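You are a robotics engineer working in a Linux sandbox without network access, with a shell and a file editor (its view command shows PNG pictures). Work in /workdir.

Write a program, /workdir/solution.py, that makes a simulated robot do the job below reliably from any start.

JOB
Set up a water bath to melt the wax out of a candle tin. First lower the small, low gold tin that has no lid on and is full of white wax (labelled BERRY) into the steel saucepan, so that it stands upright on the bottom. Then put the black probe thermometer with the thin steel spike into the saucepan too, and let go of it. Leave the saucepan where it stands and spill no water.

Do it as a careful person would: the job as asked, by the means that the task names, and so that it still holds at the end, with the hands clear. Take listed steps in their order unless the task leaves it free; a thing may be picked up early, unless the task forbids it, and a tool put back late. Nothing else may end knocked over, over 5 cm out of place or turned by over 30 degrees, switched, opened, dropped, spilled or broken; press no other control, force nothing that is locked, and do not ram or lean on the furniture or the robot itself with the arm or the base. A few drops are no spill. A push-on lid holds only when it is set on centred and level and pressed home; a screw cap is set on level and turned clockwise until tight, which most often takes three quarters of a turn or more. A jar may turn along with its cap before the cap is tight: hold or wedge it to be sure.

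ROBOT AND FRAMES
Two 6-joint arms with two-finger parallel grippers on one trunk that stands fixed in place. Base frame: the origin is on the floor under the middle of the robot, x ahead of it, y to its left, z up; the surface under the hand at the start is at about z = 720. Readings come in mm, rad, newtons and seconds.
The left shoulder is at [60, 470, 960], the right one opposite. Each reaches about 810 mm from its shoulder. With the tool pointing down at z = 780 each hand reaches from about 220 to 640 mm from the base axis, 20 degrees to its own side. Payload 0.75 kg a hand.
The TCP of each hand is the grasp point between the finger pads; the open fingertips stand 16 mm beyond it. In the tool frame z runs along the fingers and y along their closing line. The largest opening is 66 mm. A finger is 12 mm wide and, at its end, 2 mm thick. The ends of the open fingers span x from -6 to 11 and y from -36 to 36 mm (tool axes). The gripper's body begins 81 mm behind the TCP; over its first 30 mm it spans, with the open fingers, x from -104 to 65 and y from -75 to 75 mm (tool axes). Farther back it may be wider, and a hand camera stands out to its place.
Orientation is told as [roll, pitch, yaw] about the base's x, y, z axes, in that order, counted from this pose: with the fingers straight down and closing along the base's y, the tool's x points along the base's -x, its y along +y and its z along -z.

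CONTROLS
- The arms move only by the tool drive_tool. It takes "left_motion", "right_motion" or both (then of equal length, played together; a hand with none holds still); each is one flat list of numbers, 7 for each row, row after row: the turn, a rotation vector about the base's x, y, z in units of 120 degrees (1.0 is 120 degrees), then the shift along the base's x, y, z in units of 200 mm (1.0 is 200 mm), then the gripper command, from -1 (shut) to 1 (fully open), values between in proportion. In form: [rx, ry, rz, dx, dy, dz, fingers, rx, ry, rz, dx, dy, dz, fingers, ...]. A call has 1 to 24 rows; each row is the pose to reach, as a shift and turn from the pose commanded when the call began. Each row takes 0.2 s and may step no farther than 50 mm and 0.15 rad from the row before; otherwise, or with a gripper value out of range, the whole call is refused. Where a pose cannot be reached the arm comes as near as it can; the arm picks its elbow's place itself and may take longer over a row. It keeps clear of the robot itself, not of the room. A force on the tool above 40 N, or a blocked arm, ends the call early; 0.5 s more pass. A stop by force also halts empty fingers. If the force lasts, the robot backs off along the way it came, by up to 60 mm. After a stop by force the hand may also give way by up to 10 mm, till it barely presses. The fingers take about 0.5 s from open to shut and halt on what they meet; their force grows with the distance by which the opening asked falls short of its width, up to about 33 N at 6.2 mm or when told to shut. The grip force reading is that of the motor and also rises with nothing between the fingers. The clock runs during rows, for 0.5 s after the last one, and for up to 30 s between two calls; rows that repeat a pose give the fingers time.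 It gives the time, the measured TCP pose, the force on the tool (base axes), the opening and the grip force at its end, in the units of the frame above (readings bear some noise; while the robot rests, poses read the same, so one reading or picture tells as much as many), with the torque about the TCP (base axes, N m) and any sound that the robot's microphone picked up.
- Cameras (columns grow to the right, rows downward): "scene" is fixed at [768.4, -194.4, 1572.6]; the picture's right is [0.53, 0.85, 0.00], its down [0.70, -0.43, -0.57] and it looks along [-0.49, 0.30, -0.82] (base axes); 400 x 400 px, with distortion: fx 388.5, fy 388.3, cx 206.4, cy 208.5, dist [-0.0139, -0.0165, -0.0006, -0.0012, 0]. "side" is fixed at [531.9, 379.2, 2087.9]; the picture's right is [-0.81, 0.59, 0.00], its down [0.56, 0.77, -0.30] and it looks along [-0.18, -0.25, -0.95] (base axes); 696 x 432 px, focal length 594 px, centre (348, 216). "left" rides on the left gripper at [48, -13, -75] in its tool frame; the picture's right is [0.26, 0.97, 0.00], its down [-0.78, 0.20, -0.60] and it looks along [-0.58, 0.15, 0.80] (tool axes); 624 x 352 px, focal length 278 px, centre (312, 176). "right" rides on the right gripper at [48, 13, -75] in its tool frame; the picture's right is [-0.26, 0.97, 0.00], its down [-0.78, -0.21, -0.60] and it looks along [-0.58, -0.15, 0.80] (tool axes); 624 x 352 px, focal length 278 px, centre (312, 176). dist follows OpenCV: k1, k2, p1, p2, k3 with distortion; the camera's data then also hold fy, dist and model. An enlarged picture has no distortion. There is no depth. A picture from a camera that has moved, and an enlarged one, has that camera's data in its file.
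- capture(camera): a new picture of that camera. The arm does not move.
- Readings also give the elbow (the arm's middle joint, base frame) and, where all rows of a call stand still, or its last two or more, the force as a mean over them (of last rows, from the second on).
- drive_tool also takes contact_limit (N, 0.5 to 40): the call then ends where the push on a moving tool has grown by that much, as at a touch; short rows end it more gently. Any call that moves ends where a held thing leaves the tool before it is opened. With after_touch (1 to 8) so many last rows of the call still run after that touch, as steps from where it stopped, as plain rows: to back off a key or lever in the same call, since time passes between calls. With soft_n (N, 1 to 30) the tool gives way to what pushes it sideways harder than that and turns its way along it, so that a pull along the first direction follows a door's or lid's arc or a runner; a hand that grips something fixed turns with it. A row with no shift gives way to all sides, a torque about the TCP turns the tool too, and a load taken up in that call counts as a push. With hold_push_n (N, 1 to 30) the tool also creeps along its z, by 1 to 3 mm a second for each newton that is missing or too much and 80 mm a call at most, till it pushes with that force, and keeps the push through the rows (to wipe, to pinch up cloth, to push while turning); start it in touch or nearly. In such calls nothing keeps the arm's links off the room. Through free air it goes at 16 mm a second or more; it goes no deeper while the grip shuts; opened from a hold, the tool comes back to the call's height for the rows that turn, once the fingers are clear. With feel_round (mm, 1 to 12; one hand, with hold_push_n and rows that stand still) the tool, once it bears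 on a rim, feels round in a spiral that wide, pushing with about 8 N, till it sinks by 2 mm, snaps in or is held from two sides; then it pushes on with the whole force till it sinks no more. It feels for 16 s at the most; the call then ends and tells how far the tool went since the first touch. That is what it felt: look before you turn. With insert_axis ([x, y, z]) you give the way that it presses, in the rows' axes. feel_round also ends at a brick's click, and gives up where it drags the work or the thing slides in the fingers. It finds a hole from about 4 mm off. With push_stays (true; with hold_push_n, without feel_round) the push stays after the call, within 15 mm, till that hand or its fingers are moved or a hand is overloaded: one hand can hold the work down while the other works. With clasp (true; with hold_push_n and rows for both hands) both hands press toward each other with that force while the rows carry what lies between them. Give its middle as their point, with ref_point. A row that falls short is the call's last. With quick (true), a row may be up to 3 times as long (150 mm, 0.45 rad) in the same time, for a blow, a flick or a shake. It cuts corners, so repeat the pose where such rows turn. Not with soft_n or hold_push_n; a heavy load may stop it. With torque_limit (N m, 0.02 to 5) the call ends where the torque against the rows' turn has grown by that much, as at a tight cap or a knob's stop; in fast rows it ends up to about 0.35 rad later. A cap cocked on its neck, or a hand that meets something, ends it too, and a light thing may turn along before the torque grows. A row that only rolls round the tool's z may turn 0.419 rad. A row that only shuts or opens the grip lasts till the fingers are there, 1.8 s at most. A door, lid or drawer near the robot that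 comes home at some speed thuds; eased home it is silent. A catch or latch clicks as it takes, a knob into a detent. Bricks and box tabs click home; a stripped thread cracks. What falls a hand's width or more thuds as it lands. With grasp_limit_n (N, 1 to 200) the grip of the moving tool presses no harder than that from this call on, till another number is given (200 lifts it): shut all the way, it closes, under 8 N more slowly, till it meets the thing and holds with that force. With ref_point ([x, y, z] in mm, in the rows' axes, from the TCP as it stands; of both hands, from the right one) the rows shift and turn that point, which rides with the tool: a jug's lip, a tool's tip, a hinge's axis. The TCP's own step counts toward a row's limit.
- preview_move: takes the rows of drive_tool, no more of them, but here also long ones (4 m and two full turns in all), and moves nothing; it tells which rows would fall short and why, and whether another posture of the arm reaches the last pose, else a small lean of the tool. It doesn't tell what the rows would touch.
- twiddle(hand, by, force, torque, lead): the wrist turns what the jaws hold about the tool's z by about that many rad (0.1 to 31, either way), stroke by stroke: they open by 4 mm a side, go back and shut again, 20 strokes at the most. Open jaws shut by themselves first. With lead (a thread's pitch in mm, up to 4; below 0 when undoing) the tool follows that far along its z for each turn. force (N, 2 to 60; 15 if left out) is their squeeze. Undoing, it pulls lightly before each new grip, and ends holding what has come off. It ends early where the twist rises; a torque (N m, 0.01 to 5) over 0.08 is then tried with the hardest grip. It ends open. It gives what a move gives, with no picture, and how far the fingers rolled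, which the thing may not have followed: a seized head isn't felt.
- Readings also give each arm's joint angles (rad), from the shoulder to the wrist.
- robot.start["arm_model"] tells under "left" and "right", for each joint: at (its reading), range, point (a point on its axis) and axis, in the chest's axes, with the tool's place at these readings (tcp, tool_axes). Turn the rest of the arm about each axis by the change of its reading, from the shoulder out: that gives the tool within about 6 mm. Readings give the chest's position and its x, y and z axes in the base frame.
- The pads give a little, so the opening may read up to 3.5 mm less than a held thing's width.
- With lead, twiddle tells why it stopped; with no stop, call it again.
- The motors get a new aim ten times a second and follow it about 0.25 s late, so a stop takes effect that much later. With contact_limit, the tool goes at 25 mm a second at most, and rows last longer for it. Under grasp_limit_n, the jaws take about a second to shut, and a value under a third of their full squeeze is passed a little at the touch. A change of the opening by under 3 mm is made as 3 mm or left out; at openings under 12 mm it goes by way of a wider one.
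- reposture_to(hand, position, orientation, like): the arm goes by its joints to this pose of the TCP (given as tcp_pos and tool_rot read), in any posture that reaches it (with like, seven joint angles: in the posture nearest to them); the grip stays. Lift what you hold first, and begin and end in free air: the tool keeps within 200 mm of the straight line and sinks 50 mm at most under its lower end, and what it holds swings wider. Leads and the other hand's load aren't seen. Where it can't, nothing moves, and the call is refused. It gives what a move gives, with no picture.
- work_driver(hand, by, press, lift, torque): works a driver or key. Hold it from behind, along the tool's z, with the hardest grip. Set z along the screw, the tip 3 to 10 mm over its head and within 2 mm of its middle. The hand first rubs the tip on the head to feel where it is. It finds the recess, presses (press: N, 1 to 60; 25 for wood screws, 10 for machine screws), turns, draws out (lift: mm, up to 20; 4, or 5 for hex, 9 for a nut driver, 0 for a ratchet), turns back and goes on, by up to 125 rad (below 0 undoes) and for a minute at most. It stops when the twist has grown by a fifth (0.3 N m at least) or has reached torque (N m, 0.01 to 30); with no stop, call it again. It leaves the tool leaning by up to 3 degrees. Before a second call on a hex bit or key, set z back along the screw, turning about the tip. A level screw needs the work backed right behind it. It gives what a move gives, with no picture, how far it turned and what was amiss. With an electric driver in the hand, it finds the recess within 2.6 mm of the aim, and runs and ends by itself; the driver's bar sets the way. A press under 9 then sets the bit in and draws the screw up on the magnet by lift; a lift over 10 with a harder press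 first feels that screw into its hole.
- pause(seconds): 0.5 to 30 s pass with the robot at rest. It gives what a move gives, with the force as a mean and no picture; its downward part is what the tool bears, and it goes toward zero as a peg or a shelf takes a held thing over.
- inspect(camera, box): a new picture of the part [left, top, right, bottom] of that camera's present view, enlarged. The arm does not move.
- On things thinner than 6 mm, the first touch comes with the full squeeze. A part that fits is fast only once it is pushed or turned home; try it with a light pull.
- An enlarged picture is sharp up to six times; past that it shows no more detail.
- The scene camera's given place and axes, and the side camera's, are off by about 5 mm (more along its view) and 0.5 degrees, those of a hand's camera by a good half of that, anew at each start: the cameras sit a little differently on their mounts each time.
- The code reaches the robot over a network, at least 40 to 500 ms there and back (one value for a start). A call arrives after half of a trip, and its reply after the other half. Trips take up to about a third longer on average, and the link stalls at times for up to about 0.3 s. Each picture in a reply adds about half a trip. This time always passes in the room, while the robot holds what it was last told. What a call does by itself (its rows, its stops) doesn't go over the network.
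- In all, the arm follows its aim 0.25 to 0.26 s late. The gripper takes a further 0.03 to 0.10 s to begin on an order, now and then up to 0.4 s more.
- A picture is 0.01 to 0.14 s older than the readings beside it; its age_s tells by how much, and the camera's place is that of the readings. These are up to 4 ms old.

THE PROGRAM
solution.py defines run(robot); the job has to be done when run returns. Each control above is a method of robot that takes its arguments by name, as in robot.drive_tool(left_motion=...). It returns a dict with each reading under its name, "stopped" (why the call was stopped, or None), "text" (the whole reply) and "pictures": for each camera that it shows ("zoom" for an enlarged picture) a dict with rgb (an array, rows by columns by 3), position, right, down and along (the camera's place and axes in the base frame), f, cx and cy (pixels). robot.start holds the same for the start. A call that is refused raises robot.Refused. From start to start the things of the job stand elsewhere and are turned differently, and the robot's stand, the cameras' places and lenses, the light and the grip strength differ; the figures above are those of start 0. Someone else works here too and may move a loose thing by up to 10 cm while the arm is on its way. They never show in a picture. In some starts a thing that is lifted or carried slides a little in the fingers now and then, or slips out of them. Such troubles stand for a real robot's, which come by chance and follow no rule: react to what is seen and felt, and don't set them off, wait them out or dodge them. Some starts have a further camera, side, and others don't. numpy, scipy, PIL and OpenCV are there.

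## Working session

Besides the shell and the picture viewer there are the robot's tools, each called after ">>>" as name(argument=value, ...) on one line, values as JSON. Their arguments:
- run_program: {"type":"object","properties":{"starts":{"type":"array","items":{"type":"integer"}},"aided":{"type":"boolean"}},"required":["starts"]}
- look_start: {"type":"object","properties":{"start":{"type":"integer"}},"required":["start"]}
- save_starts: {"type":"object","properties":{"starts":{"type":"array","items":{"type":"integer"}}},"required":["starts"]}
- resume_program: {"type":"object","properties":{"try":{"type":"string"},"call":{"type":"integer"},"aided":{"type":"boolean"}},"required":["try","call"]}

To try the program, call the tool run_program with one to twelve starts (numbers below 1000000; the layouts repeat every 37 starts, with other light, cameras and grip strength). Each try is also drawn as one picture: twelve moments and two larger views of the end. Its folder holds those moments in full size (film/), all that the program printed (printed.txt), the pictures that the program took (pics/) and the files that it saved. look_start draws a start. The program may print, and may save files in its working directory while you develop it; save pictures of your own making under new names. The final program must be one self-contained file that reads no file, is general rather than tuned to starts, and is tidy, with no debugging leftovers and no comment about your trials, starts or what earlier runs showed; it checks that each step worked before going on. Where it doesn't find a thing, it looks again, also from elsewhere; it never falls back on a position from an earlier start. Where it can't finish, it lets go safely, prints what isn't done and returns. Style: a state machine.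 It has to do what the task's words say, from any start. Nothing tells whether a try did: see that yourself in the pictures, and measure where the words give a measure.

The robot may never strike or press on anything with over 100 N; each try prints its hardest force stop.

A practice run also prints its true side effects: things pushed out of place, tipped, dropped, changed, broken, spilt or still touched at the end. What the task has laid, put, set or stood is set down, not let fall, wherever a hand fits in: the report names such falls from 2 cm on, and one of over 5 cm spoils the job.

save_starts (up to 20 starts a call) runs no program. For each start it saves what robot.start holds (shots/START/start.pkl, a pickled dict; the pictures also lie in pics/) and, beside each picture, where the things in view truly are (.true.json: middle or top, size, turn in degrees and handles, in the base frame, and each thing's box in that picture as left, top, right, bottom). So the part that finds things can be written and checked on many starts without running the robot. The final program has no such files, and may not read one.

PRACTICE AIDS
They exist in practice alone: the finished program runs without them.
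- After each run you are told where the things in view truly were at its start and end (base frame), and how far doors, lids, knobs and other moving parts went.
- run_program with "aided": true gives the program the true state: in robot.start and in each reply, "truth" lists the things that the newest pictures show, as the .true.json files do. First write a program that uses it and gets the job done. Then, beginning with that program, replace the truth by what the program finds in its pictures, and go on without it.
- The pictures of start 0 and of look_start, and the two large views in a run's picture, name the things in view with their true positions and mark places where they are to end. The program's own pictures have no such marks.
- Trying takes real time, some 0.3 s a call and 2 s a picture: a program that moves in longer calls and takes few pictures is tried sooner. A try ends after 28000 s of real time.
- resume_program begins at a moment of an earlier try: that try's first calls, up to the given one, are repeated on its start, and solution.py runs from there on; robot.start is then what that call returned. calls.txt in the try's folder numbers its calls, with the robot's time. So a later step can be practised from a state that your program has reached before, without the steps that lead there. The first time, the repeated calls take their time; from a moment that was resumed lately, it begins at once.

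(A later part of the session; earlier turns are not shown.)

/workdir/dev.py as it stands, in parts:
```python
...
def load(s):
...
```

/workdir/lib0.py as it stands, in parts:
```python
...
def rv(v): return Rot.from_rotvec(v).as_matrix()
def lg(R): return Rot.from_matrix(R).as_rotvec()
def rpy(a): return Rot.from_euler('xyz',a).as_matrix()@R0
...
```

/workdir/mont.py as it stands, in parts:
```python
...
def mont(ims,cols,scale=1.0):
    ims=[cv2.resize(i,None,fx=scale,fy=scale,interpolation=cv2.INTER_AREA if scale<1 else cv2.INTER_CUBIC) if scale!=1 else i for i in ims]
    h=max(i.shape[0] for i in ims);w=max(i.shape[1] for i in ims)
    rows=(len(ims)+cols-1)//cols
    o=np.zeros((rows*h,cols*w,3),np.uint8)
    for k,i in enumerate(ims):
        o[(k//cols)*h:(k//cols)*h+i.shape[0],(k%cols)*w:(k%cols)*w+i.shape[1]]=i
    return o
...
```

View /workdir/v/a.png

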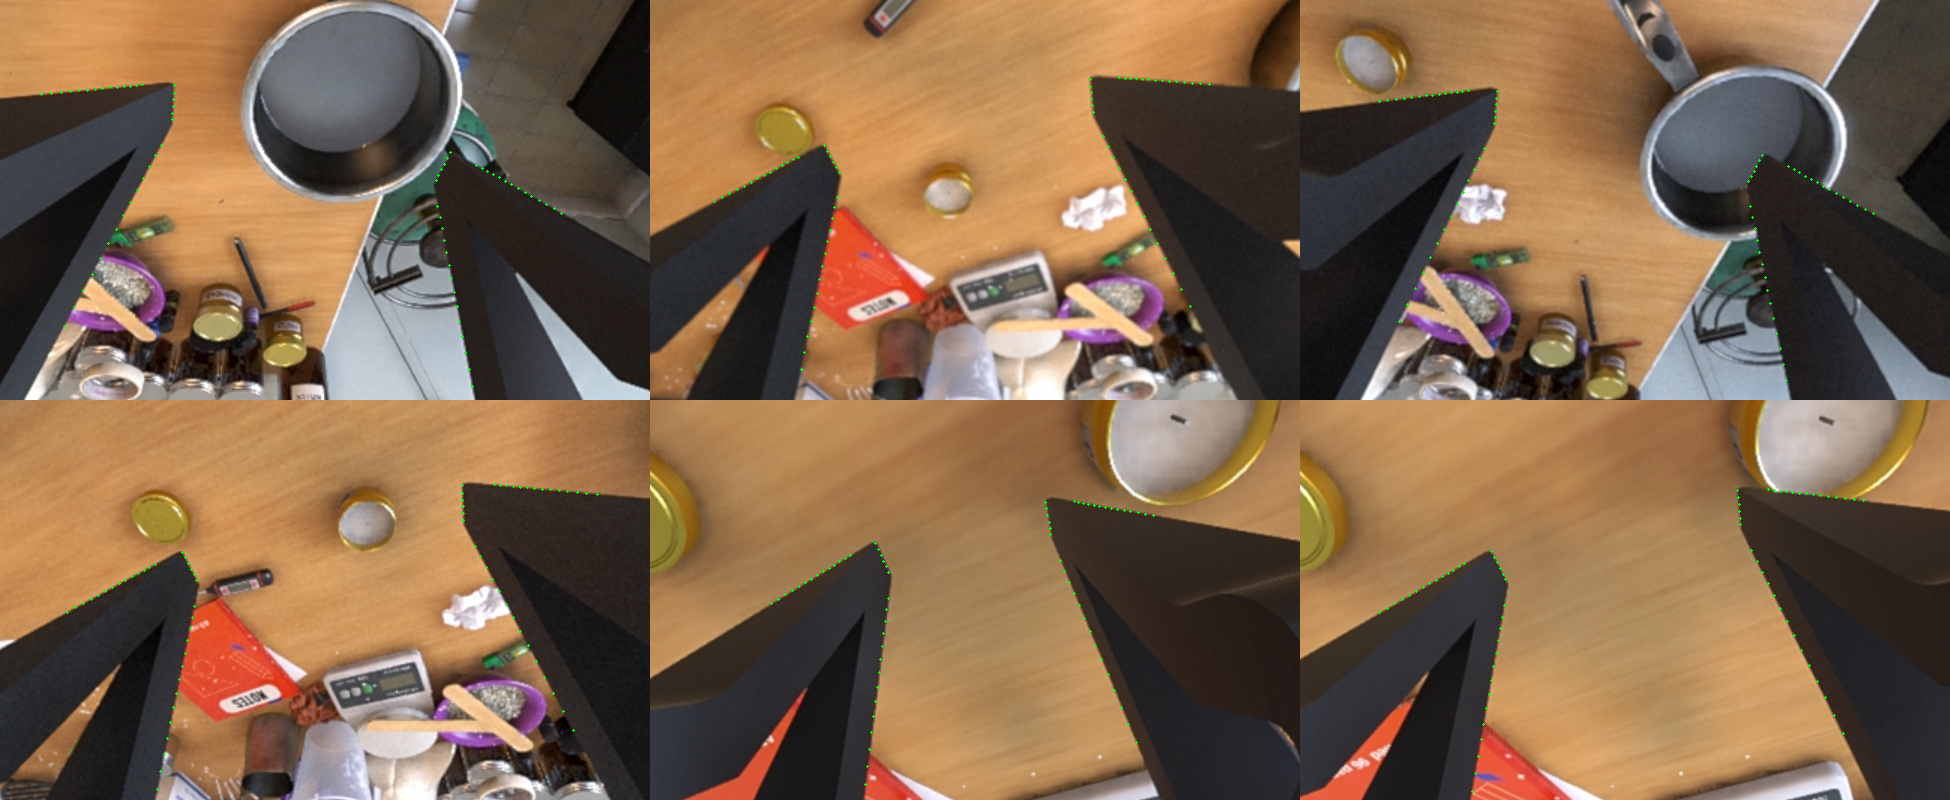

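```bash
cd /workdir; cat > t9.py <<'E'
from lib0 import *
np.set_printoptions(precision=1,suppress=True,linewidth=170)
for s in (7,24):
    D=pickle.load(open(f'runs/005_start{s}/data.pkl','rb')); st=D['start']
    cp={h:np.array(st[h+'_tcp_pos']) for h in('left','right')}; cR={h:rpy(st[h+'_tool_rot']) for h in cp}
    t0=0
    for h,d,w,r in D['log']:
        cp[h]=cp[h]+d;cR[h]=rv(w)@cR[h]
        if h=='right' or 0: print(h,'d',d,'meas-cmd',np.array(r[h+'_tcp_pos'])-cp[h],np.degrees(lg(rpy(r[h+'_tool_rot'])@cR[h].T)),'F',r[h+'_force'],'dt',round(r['t']-t0,1))
        t0=r['t']
E
python3 t9.py
```

```text
right d [  52.2 -336.4  -73. ] meas-cmd [-0.1  0.6  3.6] [ 0.6  0.6 -0.1] F [13.3, 3.3, 3.7] dt 2.6
right d [ 15.  381.7 -64.5] meas-cmd [-1.3 -5.8  1.3] [ 0.3  1.3 -0.5] F [-13.1, -18.3, -4.2] dt 2.9
right d [  0.3   4.1 -16.8] meas-cmd [ 0.6 -2.1  6.4] [ 1.   0.9 -0.5] F [5.8, 4.5, 5.1] dt 1.2
right d [ -1.9  -3.7 -45.1] meas-cmd [ 0.7 -1.2  7.3] [ 0.8  0.9 -0.1] F [4.5, 5.4, 6.1] dt 2.1
right d [ -0.1  -0.9 -40.9] meas-cmd [-0.5 -1.7  7.8] [0.5 1.  0.1] F [3.0, 5.7, 5.1] dt 2.1
right d [  1.2   0.5 -30.5] meas-cmd [-1.2 -1.3  7.6] [0.7 0.7 0.1] F [2.6, 6.5, 5.3] dt 1.8
right d [ 0.7 -0.4  0.2] meas-cmd [-1.7 -1.2  6.4] [0.9 0.5 0.2] F [2.5, 5.4, 4.4] dt 1.1
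right d [ 0.5 -0.1 71.2] meas-cmd [ -5.3  -7.  -18.4] [-1.5  2.3  0.2] F [-2.4, -3.1, -7.6] dt 2.0
right d [  3.6   5.8 -15.2] meas-cmd [-4.6 -4.3 -2.2] [-1.4  2.2  0. ] F [-9.7, -12.0, -1.2] dt 3.6
right d [ -0.7  -2.7 -16.2] meas-cmd [-2.9 -4.7  2. ] [ 0.2 -0.3  0.2] F [-9.8, -13.9, 3.0] dt 5.5
right d [-1.7  0.4 75.8] meas-cmd [ -4.7  -5.4 -19.6] [-1.5  2.3 -0.5] F [-2.6, -3.2, -8.5] dt 3.6
right d [116.8 -34.4  21.6] meas-cmd [-4.3 -0.8  0.6] [0.3 0.2 0.5] F [-23.8, -22.6, -5.9] dt 2.7
right d [ -0.4  -4.6 -80.2] meas-cmd [-2.6 -0.   6.6] [ 0.7 -0.5  0.2] F [4.2, 5.6, 5.5] dt 2.2
right d [ -1.7  -0.7 -46. ] meas-cmd [-2.3 -0.6  6.2] [ 0.7 -0.7 -0.2] F [5.6, 5.6, 5.0] dt 1.9
right d [ -0.3   0.6 -29.6] meas-cmd [-2.2 -0.6  5.2] [ 0.7 -0.7 -0.2] F [6.4, 5.6, 5.1] dt 1.9
right d [-0.1 -0.   1. ] meas-cmd [-2.4 -1.1  3.3] [ 0.7 -0.6 -0.2] F [0.4, 1.0, 4.0] dt 1.2
right d [  0.   0. 150.] meas-cmd [ -4.7  -3.6 -23.3] [-1.3  1.5 -0.1] F [-4.4, -4.1, -8.5] dt 2.5
right d [ -13.8 -339.5  -11.1] meas-cmd [0.3 1.8 4.2] [0.6 0.7 0.2] F [13.7, 3.2, 3.7] dt 2.4
right d [ -7.2 341.4 -65.3] meas-cmd [-1.6 -5.4  4.6] [ 0.8  0.9 -0.4] F [-10.5, -15.9, -2.3] dt 2.5
right d [  0.8   5.  -19.3] meas-cmd [-1.5 -4.4  6.2] [ 0.4  1.  -0.2] F [-7.1, -13.0, 0.5] dt 0.8
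right d [ -0.1  -1.  -41.6] meas-cmd [ 0.3  0.  10.2] [0.8 0.6 0. ] F [3.2, 3.6, 5.8] dt 1.3
right d [ -1.8  -4.4 -44. ] meas-cmd [-0.8  0.2  9.4] [0.9 0.5 0.1] F [2.9, 4.8, 4.8] dt 1.2
right d [  1.1  -0.2 -29.2] meas-cmd [-0.7 -0.2  9.2] [1.  0.7 0.1] F [2.0, 4.3, 4.9] dt 1.1
right d [-0.1  0.4  0.2] meas-cmd [-0.8 -0.9  7.4] [1.1 1.  0.1] F [0.8, 0.5, 5.4] dt 0.8
right d [ 0.1  0.7 71.8] meas-cmd [ -4.4  -7.7 -13.9] [-1.3  2.4  0.1] F [-0.8, -2.6, -8.7] dt 1.3
right d [  3.6   6.8 -18.7] meas-cmd [-2.2 -2.9  4.8] [-0.7  1.9 -0.1] F [-10.9, -12.9, 1.6] dt 2.8
right d [ -2.2  -4.8 -18.7] meas-cmd [-1.8 -4.2  4.5] [ 0.1 -0.7  0.5] F [-9.7, -16.8, 1.3] dt 4.7
right d [-0.4  1.3 80.3] meas-cmd [ -4.3  -4.6 -14.7] [-1.5  2.4 -0.2] F [-1.7, -1.8, -8.6] dt 2.8
right d [181.   -9.5  19.2] meas-cmd [-2.9 -1.3  0.7] [-1.  2. -0.] F [-26.2, -21.3, -4.9] dt 2.7
right d [ -1.4  -3.3 -75.4] meas-cmd [ -4.5  -4.7 -19.1] [-1.7  4.   0.3] F [26.8, 22.8, -4.0] dt 1.2
right d [  1.7   3.3 -20.2] meas-cmd [ -4.3  -4.8 -15.9] [-1.9  3.5  0.1] F [23.1, 18.8, -3.1] dt 1.1
right d [ -0.2   0.1 -33.2] meas-cmd [-1.  -0.2  7. ] [-0.6  1.7 -0. ] F [3.5, 3.3, 5.2] dt 1.1
right d [ -3.3  -4.7 -22.9] meas-cmd [-3.1 -1.3  4. ] [-0.6  2.1  0.3] F [-12.0, -9.4, 3.6] dt 0.9
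right d [  0.   0. 150.] meas-cmd [ -2.8  -2.8 -22.3] [-2.3  4.   0.3] F [-4.5, -3.5, -8.1] dt 1.6
```

```bash
cd /workdir && ls && cat lib0.py && cat p0.py && cat dev.py && cat mont.py
```

```text
dev.py
e1.py
e2.py
lib0.py
mont.py
p0.py
pics
runs
shots
solution.py
start0
t1.py
t2.py
t3.py
t4.py
t5.py
t6.py
t7.py
t8.py
t9.py
tools_list.py
v
import numpy as np, time, pickle, cv2
from scipy.spatial.transform import Rotation as Rot
R0=np.diag([-1.,1,-1])
def rv(v): return Rot.from_rotvec(v).as_matrix()
def lg(R): return Rot.from_matrix(R).as_rotvec()
def rpy(a): return Rot.from_euler('xyz',a).as_matrix()@R0
def proj(p,X):
    X=np.asarray(X,float)-p['position']
    x=X@p['right']/(X@p['along']); y=X@p['down']/(X@p['along'])
    return np.stack([p['f']*x+p['cx'],p.get('fy',p['f'])*y+p['cy']],-1)
class Bot:
    def __init__(s,robot):
        s.r=robot; s.last=dict(robot.start); s.grip={'left':1,'right':1}; s.log=[]; s.pics=[]
    def pose(s,h): return np.array(s.last[h+'_tcp_pos']), rpy(s.last[h+'_tool_rot'])
    def step(s,h,d,w=(0,0,0),g=None,speed=40,hold=0,**kw):
        d=np.array(d,float);w=np.array(w,float)
        if g is not None: s.grip[h]=g
        n=int(max(1,np.ceil(np.linalg.norm(d)/speed),np.ceil(np.linalg.norm(w)/0.13)))
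        k=int(np.ceil(n/20))
        for _ in range(k):
            m=int(np.ceil(n/k)); rows=[]
            for i in list(range(1,m+1))+[m]*hold: rows+=list(w/k*i/m/np.radians(120))+list(d/k*i/m/200)+[s.grip[h]]
            r=s.r.drive_tool(**{h+'_motion':[float(x) for x in rows]},**kw)
            s.last.update(r)
            s.log.append((h,d/k,w/k,{a:b for a,b in r.items() if a not in('pictures',)}))
            if r['stopped']: print('STOP',r['stopped']); break
        return r
    def goto(s,h,P,R,n=1,**kw):
        for i in range(n):
            p,Q=s.pose(h)
            r=s.step(h,P-p,lg(R@Q.T),**kw)
        return r
    def keep(s,tag,r):
        p=list(r['pictures'].values())[0]
        s.pics.append((tag,p,{a:b for a,b in s.last.items() if a not in('pictures','text')},r.get('truth')))
        return p
    def cap(s,c,tag=''): return s.keep(c+':'+tag,s.r.capture(camera=c))
    def zoom(s,c,ref,X,half,tag=''):
        uv=proj(ref,X); k=ref['f']*half/((np.array(X)-ref['position'])@ref['along'])
        H,W=ref['rgb'].shape[:2]
        box=[int(max(0,uv[0]-k)),int(max(0,uv[1]-k)),int(min(W,uv[0]+k)),int(min(H,uv[1]+k))]
        try: return s.keep(c+':zoom:'+tag,s.r.inspect(camera=c,box=box))
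        except s.r.Refused as e: print('refused',e)
    def save(s):
        pickle.dump({'log':s.log,'pics':s.pics,'start':s.r.start},open('data.pkl','wb'))
def truth(r):
    th={}
    for t in r['truth']:
        n=t['name']+('_top' if 'top' in t else '')
        if n=='tin lid' and t['size'][0]!=60: n='lid2'
        th[n]=t
    return th
import numpy as np, cv2
from scipy.spatial.transform import Rotation
from scipy.optimize import least_squares
from scipy.ndimage import gaussian_filter1d
def turn(v): return Rotation.from_rotvec(v).as_matrix()
def turn_of(R): return Rotation.from_matrix(R).as_rotvec()
def unit(v): return v/np.linalg.norm(v,axis=-1,keepdims=True)
class View:
    def __init__(s,p):
        s.rgb=np.asarray(p['rgb']); s.pos=np.array(p['position'],float)
        s.axes=np.array([p['right'],p['down'],p['along']],float)
        s.f=np.array([p['f'],p.get('fy',p['f'])]); s.c=np.array([p['cx'],p['cy']]); s.dist=p.get('dist')
        l=np.log(cv2.GaussianBlur(s.rgb.astype(np.float32),(0,0),0.7)+20)
        s.feat=np.dstack([l.mean(2),l[...,2]-l[...,0],l[...,1]-l[...,0]])
    def project(s,X):
        q=(np.asarray(X,float)-s.pos)@s.axes.T
        xy=q[...,:2]/np.maximum(q[...,2:],1.0)
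        if s.dist is not None:
            k1,k2,p1,p2,k3=s.dist; x,y=xy[...,0],xy[...,1]; r2=np.minimum(x*x+y*y,1.0); g=1+r2*(k1+r2*(k2+r2*k3))
            xy=np.stack([x*g+2*p1*x*y+p2*(r2+2*x*x), y*g+p1*(r2+2*y*y)+2*p2*x*y],-1)
        return xy*s.f+s.c-0.5
    def sample(s,im,uv):
        uv=np.clip(uv,-9,9999).astype(np.float32)
        return cv2.remap(im,uv[...,0],uv[...,1],cv2.INTER_LINEAR,borderValue=(np.nan,)*4)
def ring(c,R,r,h,n=72,da=0):
    a=np.linspace(0,2*np.pi,n,endpoint=False)+da
    return c+np.stack([r*np.cos(a),r*np.sin(a),np.full(n,h)],-1)@R.T
def through(v,pts,c,R,h):
    """radius at which the sight lines to pts cross the plane at height h"""
    e=(v.pos-c)@R; q=(pts-c)@R
    t=(h-e[2])/(q[:,2]-e[2])
    return np.linalg.norm((e+t[:,None]*(q-e))[:,:2],axis=1)
def fit(v,model,x0,sig,reaches,least=0.03):
    x=np.array(x0,float); sig=np.array(sig,float)
    for reach in reaches:
        P,Q,Wt,vis=model(x)
        uv=v.project(P); nrm=v.project(Q)-uv; 
        mm=np.median(np.linalg.norm(nrm,axis=1)); nrm=unit(nrm)
        k=int(np.ceil(max(reach*mm,2.5)*2))+2; t=np.arange(-k,k+1)*0.5
        prof=v.sample(v.feat,uv[:,None]+t[None,:,None]*nrm[:,None])
        g=np.einsum('ntc,nc->nt',prof[:,4:]-prof[:,:-4],Wt); t=t[2:-2]
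        ok=vis&np.isfinite(g).all(1); g=np.nan_to_num(g)
        j=np.clip(np.argmax(g*(1-0.4*(t/t[-1])**2),1),1,len(t)-2); i=np.arange(len(j))
        a,b,c=g[i,j-1],g[i,j],g[i,j+1]
        off=t[j]+0.25*np.clip((a-c)/np.minimum(a-2*b+c,-1e-6),-2,2)
        use=ok&(b>least); tgt=uv+off[:,None]*nrm
        sc=max(0.5,reach*mm/4)
        def res(y): return np.einsum('nc,nc->n',v.project(model(y)[0])-tgt,nrm)[use]
        for _ in range(4):
            r=res(x); J=np.stack([(res(x+d)-r)/1e-3 for d in np.diag(sig)*1e-3],1)
            w=1/(1+(r/sc)**2)/sc**2
            H=J.T@(J*w[:,None])+np.eye(len(x))
            x=x-sig*np.linalg.solve(H,J.T@(w*r)+(x-x0)/sig)
    r=res(x)
    return x,np.linalg.inv(H)*np.outer(sig,sig),np.sum(np.abs(r)<max(1.0,0.5*mm))/len(uv),tgt[use],r
import pickle,json,glob,sys,cv2
import numpy as np
def load(s):
    d=pickle.load(open(f'shots/{s}/start.pkl','rb'))
    th={}
    for c in d['pictures']:
        for t in json.load(open(f'shots/{s}/pics/000_{c}.true.json'))['things']:
            n=t['name']+('_top' if 'top' in t else '')
            if n=='tin lid' and t['size'][0]!=60: n='lid2'
            th[n]=t
    return d,th
def loadpic(f):
    p=json.load(open(f[:-4]+'.json'))
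    p={k:(np.array(v) if isinstance(v,list) else v) for k,v in p.items()}
    p['rgb']=cv2.imread(f[:-4]+'.png')[:,:,::-1].copy()
    return p
def proj(p,X):
    X=np.asarray(X,float)-p['position']
    x=X@p['right']/(X@p['along']); y=X@p['down']/(X@p['along'])
    if 'dist' in p:
        k1,k2,p1,p2,k3=p['dist']; r2=x*x+y*y; g=1+k1*r2+k2*r2*r2+k3*r2**3
        x,y=x*g+2*p1*x*y+p2*(r2+2*x*x), y*g+p1*(r2+2*y*y)+2*p2*x*y
    return np.stack([p['f']*x+p['cx'],p.get('fy',p['f'])*y+p['cy']],-1)
def circ(c,r,z,n=90):
    a=np.linspace(0,2*np.pi,n)
    return np.stack([c[0]+r*np.cos(a),c[1]+r*np.sin(a),np.full(n,z)],-1)
def draw(im,uv,col=(0,255,0),k=1):
    cv2.polylines(im,[np.round((uv*k-0.5)*16).astype(np.int32)],False,col,1,cv2.LINE_AA,4)
import sys,cv2,numpy as np
def mont(ims,cols,scale=1.0):
    ims=[cv2.resize(i,None,fx=scale,fy=scale,interpolation=cv2.INTER_AREA if scale<1 else cv2.INTER_CUBIC) if scale!=1 else i for i in ims]
    h=max(i.shape[0] for i in ims);w=max(i.shape[1] for i in ims)
    rows=(len(ims)+cols-1)//cols
    o=np.zeros((rows*h,cols*w,3),np.uint8)
    for k,i in enumerate(ims):
        o[(k//cols)*h:(k//cols)*h+i.shape[0],(k%cols)*w:(k%cols)*w+i.shape[1]]=i
    return o
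if __name__=='__main__':
    out,cols,scale=sys.argv[1],int(sys.argv[2]),float(sys.argv[3])
    ims=[]
    for f in sys.argv[4:]:
        i=cv2.imread(f); cv2.putText(i,f[-32:],(3,14),0,0.45,(0,255,0),1); ims.append(i)
    cv2.imwrite(out,mont(ims,cols,scale))
```

```bash
cd /workdir && cat t4.py && cat t8.py && cat e2.py
```

```text
from dev import load,draw
from p0 import *
import pickle
from mont import mont
def panmodel(v,dims=None):
    def m(x):
        c=np.array([x[0],x[1],720+x[2]]);R=turn([x[3],x[4],0])
        ro,ho,rw,hw=dims if dims else x[5:9]
        P=np.vstack([ring(c,R,ro,ho),ring(c,R,rw,hw)]);Q=np.vstack([ring(c,R,ro-1,ho),ring(c,R,rw-1,hw)])
        W=np.array([[0,1,0]]*72+[[1,0,0]]*72,float)
        vis=np.r_[np.ones(72,bool),through(v,P[72:],c,R,ho)<80]
        return P,Q,W,vis
    return m
def tinmodel(v,dims=None):
    def m(x):
        c=np.array([x[0],x[1],720+x[2]]);R=turn([x[3],x[4],0])
        ro,ho,rw,hw=dims if dims else x[5:9]
        P=np.vstack([ring(c,R,ro,ho),ring(c,R,rw,hw)]);Q=np.vstack([ring(c,R,ro-1,ho),ring(c,R,rw-1,hw)])
        W=np.array([[0,1,0]]*144,float)
        vis=np.r_[through(v,P[:72],c,R,hw)<rw-1,through(v,P[72:],c,R,ho)<ro-1]
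        return P,Q,W,vis
    return m
if __name__=='__main__':
  np.set_printoptions(precision=2,suppress=True,linewidth=150)
  ims=[]
  for kind,mod,d0,nm in(('pan',panmodel,[94.5,85,80,22],'saucepan_top'),('tin',tinmodel,[26.5,35,26.5,24],'candle tin')):
   A=[]
   for s in [0,2,4,5,7,12,14,24]:
    D=pickle.load(open(f'runs/005_start{s}/data.pkl','rb')); _,th=load(s)
    for t,p,_,_ in D['pics']:
        if t.endswith('zoom:'+kind):
            v=View(p); c=th[nm].get('top') or th[nm]['centre']
            x0=[c[0],c[1],0,0,0]+d0
            x,_,_,_,_=fit(v,mod(v,d0),x0[:5],[15,15,.01,1e-4,1e-4],[14,8,4,2])
            x,C,q,e,r=fit(v,mod(v),list(x)+d0,[15,15,.01,1e-4,1e-4,5,.01,5,5],[3,2,1,1])
            print(s,t,x[:2]-c[:2],x[5:],round(q,2),'view angle',np.degrees(np.arccos(-unit(np.array(c)-v.pos)[2])).round())
            A.append(x[5:])
            if s in(0,4,7):
                im=v.rgb[:,:,::-1].copy()
                for u in e: cv2.circle(im,tuple(np.round(u).astype(int)),1,(0,255,0),-1)
                ims.append(im[:400,im.shape[1]//2-200:][:,:400])
   print(np.median(A,0))
  cv2.imwrite('v/a.png',mont(ims,4))
from dev import load
from p0 import *
import pickle
from mont import mont
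np.set_printoptions(precision=2,suppress=True,linewidth=170)
R0=np.diag([-1.,1,-1])
def rpy(a): return Rotation.from_euler('xyz',a).as_matrix()@R0
items=[]  # (key, view in the tool frame, opening)
def toolview(p,rd,h):
    R=rpy(rd[h+'_tool_rot']);T=np.array(rd[h+'_tcp_pos']);v=View(p)
    v.pos=(v.pos-T)@R; v.axes=v.axes@R
    return v
A={'left':[],'right':[]}
for s in range(27):
    d,_=load(s)
    for h in('left','right'):
        v=toolview(d['pictures'][h],d,h); items.append(((s,h),v,66)); A[h].append(np.r_[v.pos,v.axes.ravel()])
for h in A: print(h,np.mean(A[h],0).round(4).tolist(),np.std(A[h],0))
for s in(18,10):
    for t,p,rd,_ in pickle.load(open(f'runs/004_start{s}/data.pkl','rb'))['pics']:
        if t=='right:g' and rd['right_opening']>30: items.append(((s,'right'),toolview(p,rd,'right'),rd['right_opening']))
keys=sorted({k for k,_,_ in items})
# g: outer tip xyz, outer back xy (z=-12), tipA xz, tipB xz, inner back x (z=-35)
g0=np.array([9.3,2,16, 16,8, 9.3,16, -2,16, -12.,0,2])
def outline(g,op):
    P=[];Q=[]
    for sy in(1,-1):
        m=np.array([1,sy,1]);o=np.array([0,op/2,0])
        segs=[(g[0:3],[g[3],g[4],-12],14,[1,-.3,0]),([g[5],g[10],g[6]],[g[7],g[10],g[8]],6,[0,0,-1]),([g[7],g[10],g[8]],[g[9],g[11],-35],14,[1,0,0])]
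        for a,b,n,inn in segs:
            t=np.linspace(.12,.88,n)[:,None];p=np.array(a)*(1-t)+np.array(b)*t
            P.append((p+o)*m);Q.append((p+(np.array(b)-a)*.01+o)*m)
    return np.vstack(P),np.vstack(Q)
def pr(v,P,c): return v.project((P-v.pos-c[:3])@turn(np.radians(c[3:]))+v.pos)
def edges(v,g,op,c,reach):
    P,Q=outline(g,op);uv=pr(v,P,c);tg=unit(pr(v,Q,c)-uv);n=np.c_[-tg[:,1],tg[:,0]]
    n[len(n)//2:]*=-1; n[14:34]*=-1; n[48:]*=-1   # inward
    t=np.arange(-2*reach-2,2*reach+3)*.5
    im=v.rgb.astype(np.float32).mean(2); 
    prof=v.sample(cv2.GaussianBlur(im,(0,0),.7),uv[:,None]+t[None,:,None]*n[:,None])
    G=np.nan_to_num(prof[:,:-4]-prof[:,4:]);t=t[2:-2];j=np.clip(G.argmax(1),1,len(t)-2);i=np.arange(len(j))
    a,b,cc=G[i,j-1],G[i,j],G[i,j+1];off=t[j]+.25*np.clip((a-cc)/np.minimum(a-2*b+cc,-1e-6),-2,2)
    return uv+off[:,None]*n,n,b>15
C={k:np.zeros(6) for k in keys};g=g0.copy()
for it,reach in enumerate((25,15,12,10,8,6,4,3,2,2)):
    E=[edges(v,g,op,C[k],reach) for k,v,op in items]
    def rs(g,c,idx): 
        return np.concatenate([(np.sum((pr(items[i][1],outline(g,items[i][2])[0],c)-E[i][0])*E[i][1],1))[E[i][2]] for i in idx])
    sg=np.array([3,3,3,.3,.3,.3])
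    # joint linearised solve
    for _ in range(4):
        N=len(g)+6*len(keys);H=np.zeros((N,N));bb=np.zeros(N)
        for n,k in enumerate(keys):
            idx=[i for i,x in enumerate(items) if x[0]==k];r=rs(g,C[k],idx)
            J=np.stack([(rs(g+d[:12],C[k]+d[12:],idx)-r)/1e-3 for d in np.eye(18)*1e-3],1)
            sc=max(.4,reach/6);w=1/(1+(r/sc)**2)/sc**2;ii=np.r_[0:12,12+6*n:18+6*n]
            H[np.ix_(ii,ii)]+=J.T@(J*w[:,None]);bb[ii]+=J.T@(w*r)
            H[ii[12:],ii[12:]]+=1/sg**2;bb[ii[12:]]+=C[k]/sg**2
        gs=np.array([3,3,.01,5,5,.05,3,3,3,8,3,5]) if it else np.full(12,.01)
        H[:12,:12]+=np.diag(1/gs**2);bb[:12]+=(g-g0)/gs**2
        d=-np.linalg.solve(H,bb);g=g+d[:12]
        for n,k in enumerate(keys): C[k]=C[k]+d[12+6*n:18+6*n]
    r=np.concatenate([rs(g,C[x[0]],[i]) for i,x in enumerate(items)])
    print(reach,g,np.median(np.abs(r)),len(r)/len(items))
for h in A:
    M=np.array([C[k] for k in keys if k[1]==h]);print(h,M.mean(0),M.std(0),np.abs(M).max(0))
ims=[]
for i in(0,1,6,7,-1,-2):
    k,v,op=items[i];im=cv2.resize(v.rgb[:,:,::-1],None,fx=1.5,fy=1.5)
    for u in pr(v,outline(g,op)[0],C[k]): cv2.circle(im,tuple(np.round((u+.5)*1.5-.5).astype(int)),1,(0,255,0),-1)
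    ims.append(im[60:460,150:800])
cv2.imwrite('v/a.png',mont(ims,3))
SH={'left':np.array([60,470.]),'right':np.array([60,-470.])}
def ori(yaw,lean=0,roll=0): return rv([0,0,yaw])@rv([0,-lean,0])@rv([roll,0,0])@R0
def az(h,P): d=np.array(P[:2])-SH[h]; return np.arctan2(d[1],d[0])
def dist(h,P): return np.linalg.norm(np.array(P[:2])-SH[h])
def run(robot):
    b=Bot(robot); th=truth(robot.start); P=robot.start['pictures']; D=np.radians
    b.goto('right',np.array([330,-420,980.]),ori(0))
    pan=np.array(th['saucepan_top']['top']); tin=np.array(th['candle tin']['centre']); t=th['probe thermometer']
    b.goto('left',np.array([300,430,1000.]),ori(0))
    b.cap('scene')
    for c in('scene','side'):
        if c in P:
            b.zoom(c,P[c],tin,70,'tin')
            b.zoom(c,P[c],t['centre'],115,'thermo')
            b.zoom(c,P[c],pan+[0,0,50],135,'pan')
    a=az('left',pan)
    for z,dy,le,ro,back in[(990,0,0,0,60),(930,0,0,0,60),(880,0,0,0,60),(930,0,0,0,60),(930,0,-20,0,0),(880,0,-20,0,0),(930,0,0,15,60),(930,0,0,-15,60),(930,50,-10,0,30),(930,100,-10,0,30),(930,50,-10,0,30),(930,-50,-10,0,30),(930,-100,-10,0,30),(930,0,-10,0,30)]:
        y=a+D(dy); T=np.array([pan[0]-back*np.cos(y),pan[1]-back*np.sin(y),z])
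        b.goto('left',T,ori(y,D(le),D(ro))); b.cap('left','pan')
    b.goto('left',np.array([300,430,1000.]),ori(0))
    a=az('right',tin); le=np.arcsin(max(0,dist('right',tin)-570)/200)
    b.goto('right',np.array([*tin[:2],920.]),ori(a,le))
    for z,dy in[(900,0),(860,0),(820,0),(790,0),(860,0),(820,70),(820,-70)]:
        b.goto('right',np.array([*tin[:2],z]),rv(np.array([np.sin(a),-np.cos(a),0])*le)@ori(a+D(dy)),2 if z<800 else 1); b.cap('right','tin')
    u=np.array([np.cos(D(t['yaw'])),np.sin(D(t['yaw'])),0]); G=np.array(t['centre'])-50*u
    a=az('right',G); le=np.arcsin(max(0,dist('right',G)-570)/200)
    y=a+(D(t['yaw'])-a+np.pi/2)%np.pi-np.pi/2
    b.goto('right',np.array([*tin[:2],900.]),ori(az('right',tin),np.arcsin(max(0,dist('right',tin)-570)/200)))
    for z in(900,840,800,770):
        b.goto('right',np.array([*G[:2],z]),rv(np.array([np.sin(a),-np.cos(a),0])*le)@ori(y),2 if z<800 else 1); b.cap('right','thermo')
    b.step('right',[0,0,150])
    b.save()
```

View /workdir/start0/pics/000_scene.png

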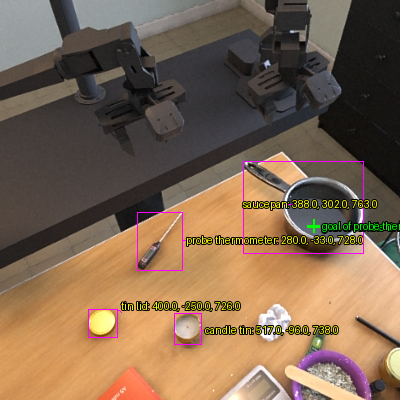

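```bash
cd /workdir && python3 -c "
from dev import *
for s in range(27):
    d,th=load(s)
    p=th['saucepan_top']; t=th['candle tin']; m=th['probe thermometer']
    P=np.array(p['top'][:2]);T=np.array(t['centre'][:2]);M=np.array(m['centre'][:2])
    L=np.array([60,470]);R=np.array([60,-470])
    u=np.array([np.cos(np.radians(m['yaw'])),np.sin(np.radians(m['yaw']))]);G=M-45*u
    f=lambda x:'%4d/%4d'%(np.linalg.norm(x-L),np.linalg.norm(x-R))
    print(s,'pan',P.round(),f(P),'hyaw',round(th['saucepan']['yaw']),'tin',T.round(),f(T),'th',G.round(),f(G),round(m['yaw']),'lid',th.get('tin lid',{}).get('centre'),'side' in d['pictures'], np.round(d['pictures']['scene']['position']))
d,th=load(0); print(d.keys()); print(d['arm_model']); print(th)
"
```

```text
0 pan [457. 323.]  423/ 886 hyaw -163 tin [517. -96.]  727/ 590 th [301. -73.]  593/ 464 118 lid [400.0, -250.0, 726.0] True [ 768. -194. 1573.]
1 pan [449. 273.]  436/ 838 hyaw 178 tin [544. -89.]  739/ 615 th [ 397. -183.]  734/ 442 -159 lid None True [ 870.  498. 1520.]
2 pan [391. 134.]  471/ 688 hyaw -152 tin [ 513. -129.]  751/ 567 th [ 399. -121.]  681/ 487 -164 lid [350.0, -350.0, 726.0] True [ 798.  464. 1428.]
3 pan [418. 333.]  383/ 879 hyaw -127 tin [447. -35.]  636/ 582 th [ 500. -209.]  809/ 511 -88 lid [400.0, -250.0, 726.0] True [ 745.  424. 1689.]
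4 pan [405. 134.]  481/ 695 hyaw -9 tin [ 367. -125.]  669/ 461 th [ 519. -185.]  799/ 539 101 lid [450.0, -400.0, 726.0] True [ 884. -632. 1740.]
5 pan [374. 153.]  446/ 697 hyaw 94 tin [396. -67.]  633/ 524 th [ 331. -179.]  703/ 397 -17 lid [350.0, -300.0, 726.0] True [ 760.  575. 1452.]
6 pan [409. 102.]  507/ 670 hyaw 165 tin [270. -78.]  586/ 444 th [ 307. -267.]  777/ 319 -4 lid [350.0, -350.0, 726.0] True [ 773.  400. 1395.]
7 pan [449. 208.]  469/ 781 hyaw 167 tin [344. -40.]  583/ 515 th [464. -75.]  678/ 564 -1 lid [400.0, -300.0, 726.0] True [ 813. -183. 1548.]
8 pan [334. 189.]  392/ 713 hyaw -16 tin [ 318. -148.]  669/ 412 th [ 509. -216.]  819/ 515 86 lid [400.0, -350.0, 726.0] True [ 713. -416. 1543.]
9 pan [451. 203.]  473/ 778 hyaw -167 tin [ 539. -113.]  754/ 597 th [ 409. -131.]  694/ 486 -163 lid None True [ 801. -620. 1717.]
10 pan [442. 162.]  490/ 738 hyaw 150 tin [ 424. -122.]  694/ 503 th [ 301. -201.]  713/ 361 144 lid [400.0, -350.0, 726.0] True [ 810. -432. 1369.]
11 pan [362. 213.]  396/ 746 hyaw -112 tin [ 430. -115.]  692/ 512 th [ 428. -225.]  786/ 442 -97 lid [350.0, -300.0, 726.0] True [ 656.  507. 1536.]
12 pan [502. 281.]  480/ 871 hyaw -178 tin [381. -17.]  583/ 555 th [540. -43.]  702/ 642 -53 lid [400.0, -250.0, 726.0] True [ 918.  592. 1406.]
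13 pan [388.  39.]  541/ 605 hyaw 89 tin [ 558. -114.]  767/ 612 th [ 317. -201.]  718/ 372 148 lid [400.0, -350.0, 726.0] True [ 873. -699. 1653.]
14 pan [448.  64.]  561/ 660 hyaw 169 tin [ 404. -119.]  682/ 491 th [ 512. -218.]  823/ 517 75 lid [400.0, -350.0, 726.0] True [ 920. -285. 1464.]
15 pan [301. 218.]  348/ 728 hyaw 8 tin [239. -55.]  554/ 451 th [329. -62.]  596/ 488 105 lid [350.0, -300.0, 726.0] True [ 804.  240. 1531.]
16 pan [388. 163.]  449/ 712 hyaw 105 tin [360. -64.]  612/ 504 th [ 261. -178.]  678/ 354 134 lid [350.0, -300.0, 726.0] True [ 765.  593. 1389.]
17 pan [400. 150.]  466/ 707 hyaw 90 tin [ 465. -107.]  704/ 543 th [330. -85.]  616/ 470 139 lid [350.0, -300.0, 726.0] True [ 848.  550. 1313.]
18 pan [448. 114.]  526/ 701 hyaw 179 tin [409. -79.]  650/ 524 th [ 386. -217.]  760/ 412 -166 lid [350.0, -350.0, 726.0] True [ 320.  651. 1292.]
19 pan [437. 131.]  507/ 709 hyaw 150 tin [ 509. -118.]  739/ 570 th [ 310. -164.]  681/ 395 86 lid [400.0, -350.0, 726.0] True [ 630. -321. 1570.]
20 pan [477.  73.]  575/ 684 hyaw 175 tin [ 550. -104.]  754/ 611 th [ 400. -140.]  697/ 473 161 lid [450.0, -300.0, 726.0] True [ 916.  290. 1378.]
21 pan [314. 120.]  432/ 642 hyaw 92 tin [401. -42.]  615/ 547 th [ 398. -127.]  685/ 481 -156 lid [300.0, -300.0, 726.0] True [ 326.  575. 1606.]
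22 pan [458. 219.]  470/ 795 hyaw 87 tin [475.  34.]  601/ 652 th [322. -82.]  611/ 468 -170 lid [400.0, -250.0, 726.0] True [ 871. -166. 1472.]
23 pan [372.  61.]  514/ 615 hyaw 80 tin [ 473. -138.]  735/ 529 th [ 323. -106.]  633/ 449 -170 lid [350.0, -300.0, 726.0] True [ 791.  263. 1520.]
24 pan [405. 173.]  455/ 729 hyaw 3 tin [322. -79.]  608/ 470 th [497. -85.]  706/ 582 129 lid [400.0, -300.0, 726.0] True [ 908.  512. 1305.]
25 pan [577. 238.]  566/ 876 hyaw -178 tin [ 569. -160.]  809/ 595 th [ 339. -203.]  728/ 386 -106 lid [450.0, -300.0, 726.0] True [ 878. -148. 1593.]
26 pan [296. 217.]  345/ 726 hyaw 17 tin [480. -79.]  691/ 573 th [263. -75.]  581/ 444 140 lid [350.0, -300.0, 726.0] True [ 853.  -59. 1499.]
dict_keys(['stopped', 'text', 't', 'left_tcp_pos', 'left_tool_rot', 'left_force', 'left_torque', 'left_opening', 'left_finger_force', 'left_joint angles', 'left_elbow', 'right_tcp_pos', 'right_tool_rot', 'right_force', 'right_torque', 'right_opening', 'right_finger_force', 'right_joint angles', 'right_elbow', 'chest position', 'chest axes', 'pictures', 'arm_model'])
{'left': {'at': [0.68504, 0.03613, 0.0, 1.51617, -0.00017, 1.60099, 0.6819], 'range': [[-3.05433, 3.05433], [-1.81514, 1.22173], [0.0, 0.0], [0.03491, 3.10669], [-3.05433, 3.05433], [-1.8326, 2.19911], [-3.05433, 3.05433]], 'point': [[60.0, 470.0, -48.0], [60.0, 470.0, 0.0], [60.0, 470.0, 0.0], [114.5, 425.5, 297.7], [269.3, 299.0, 301.3], [346.7, 235.7, 303.2], [345.8, 236.5, 198.4]], 'axis': [[0.0, 0.0, -1.0], [0.6328, 0.7743, 0.0], [0.0, 0.0, 0.0], [0.6328, 0.7743, 0.0], [-0.7742, 0.6327, -0.0184], [0.6328, 0.7743, 0.0002], [0.009, -0.0076, 0.9999]], 'slides': [False, False, False, False, False, False, False], 'tcp': [345.0, 237.2, 103.5], 'tool_axes': [[-1.0, 0.0023, 0.0082], [0.0024, 1.0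, 0.0076], [-0.0082, 0.0076, -0.9999]]}, 'right': {'at': [1.09083, 0.56531, 0.0, 0.71489, 0.00087, 1.87693, 1.09048], 'range': [[-3.05433, 3.05433], [-1.81514, 1.22173], [0.0, 0.0], [0.03491, 3.10669], [-3.05433, 3.05433], [-1.8326, 2.19911], [-3.05433, 3.05433]], 'point': [[60.0, -470.0, -48.1], [60.0, -470.0, 0.0], [60.0, -470.0, 0.0], [157.4, -282.8, 221.4], [245.9, -112.9, 278.7], [290.2, -27.9, 307.4], [289.3, -29.3, 202.6]], 'axis': [[0.0, 0.0, 1.0], [-0.887, 0.4618, 0.0], [0.0, 0.0, 0.0], [-0.887, 0.4618, 0.0], [0.4424, 0.8498, 0.2865], [-0.8871, 0.4615, 0.0009], [-0.0079, -0.0134, -0.9999]], 'slides': [False, False, False, False, False, False, False], 'tcp': [288.6, -30.6, 107.6], 'tool_axes': [[-1.0, 0.0003, 0.0071], [0.0002, 0.9999, -0.0134], [-0.0071, -0.0134, -0.9999]]}}
{'candle tin': {'name': 'candle tin', 'centre': [517.0, -96.0, 738.0], 'size': [58.0, 58.0, 35.0], 'yaw': 122.0, 'tilt': 0, 'foot_top_z': [720.0, 755.0], 'box': [222, 217, 249, 245]}, 'saucepan_top': {'name': 'saucepan', 'top': [457.0, 323.0, 726.0], 'size': [119.0, 119.0], 'yaw': -163.0}, 'probe thermometer': {'name': 'probe thermometer', 'centre': [280.0, -33.0, 728.0], 'size': [193.0, 21.0, 17.0], 'yaw': 118.0, 'tilt': 0, 'foot_top_z': [720.0, 737.0], 'box': [296, 177, 368, 214]}, 'saucepan': {'name': 'saucepan', 'centre': [388.0, 302.0, 763.0], 'size': [336.0, 189.0, 87.0], 'yaw': -163.0, 'tilt': 0, 'foot_top_z': [720.0, 807.0], 'handles': [[295.0, 273.0, 793.0]], 'box': [316, 271, 428, 410]}, 'tin lid': {'name': 'tin lid', 'centre': [400.0, -250.0, 726.0], 'size': [60.0, 60.0, 12.0], 'yaw': -90.0, 'tilt': 0, 'foot_top_z': [720.0, 732.0], 'box': [230, 146, 255, 170]}}
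```

```bash
cd /workdir && python3 -c "
import pickle,cv2
from mont import mont
ims=[]
for s in (0,7,14,24):
    D=pickle.load(open(f'runs/005_start{s}/data.pkl','rb'))
    P=D['pics']
    g=lambda tag,i:[p for t,p,_,_ in P if t==tag][i]['rgb'][:,:,::-1].copy()
    ims+= [g('left:pan',1),g('right:tin',2),g('right:thermo',2)]
cv2.imwrite('v/a.png',mont(ims,3,0.85))
ims=[]
for s in (0,2,4,5,7,12,14,24):
    D=pickle.load(open(f'runs/005_start{s}/data.pkl','rb'))
    P=D['pics']
    g=lambda tag,i:[p for t,p,_,_ in P if t==tag][i]['rgb'][:,:,::-1].copy()
    ims+= [g('scene:',0)]
cv2.imwrite('v/b.png',mont(ims,4,1))
"
```

```text
(no output)
```

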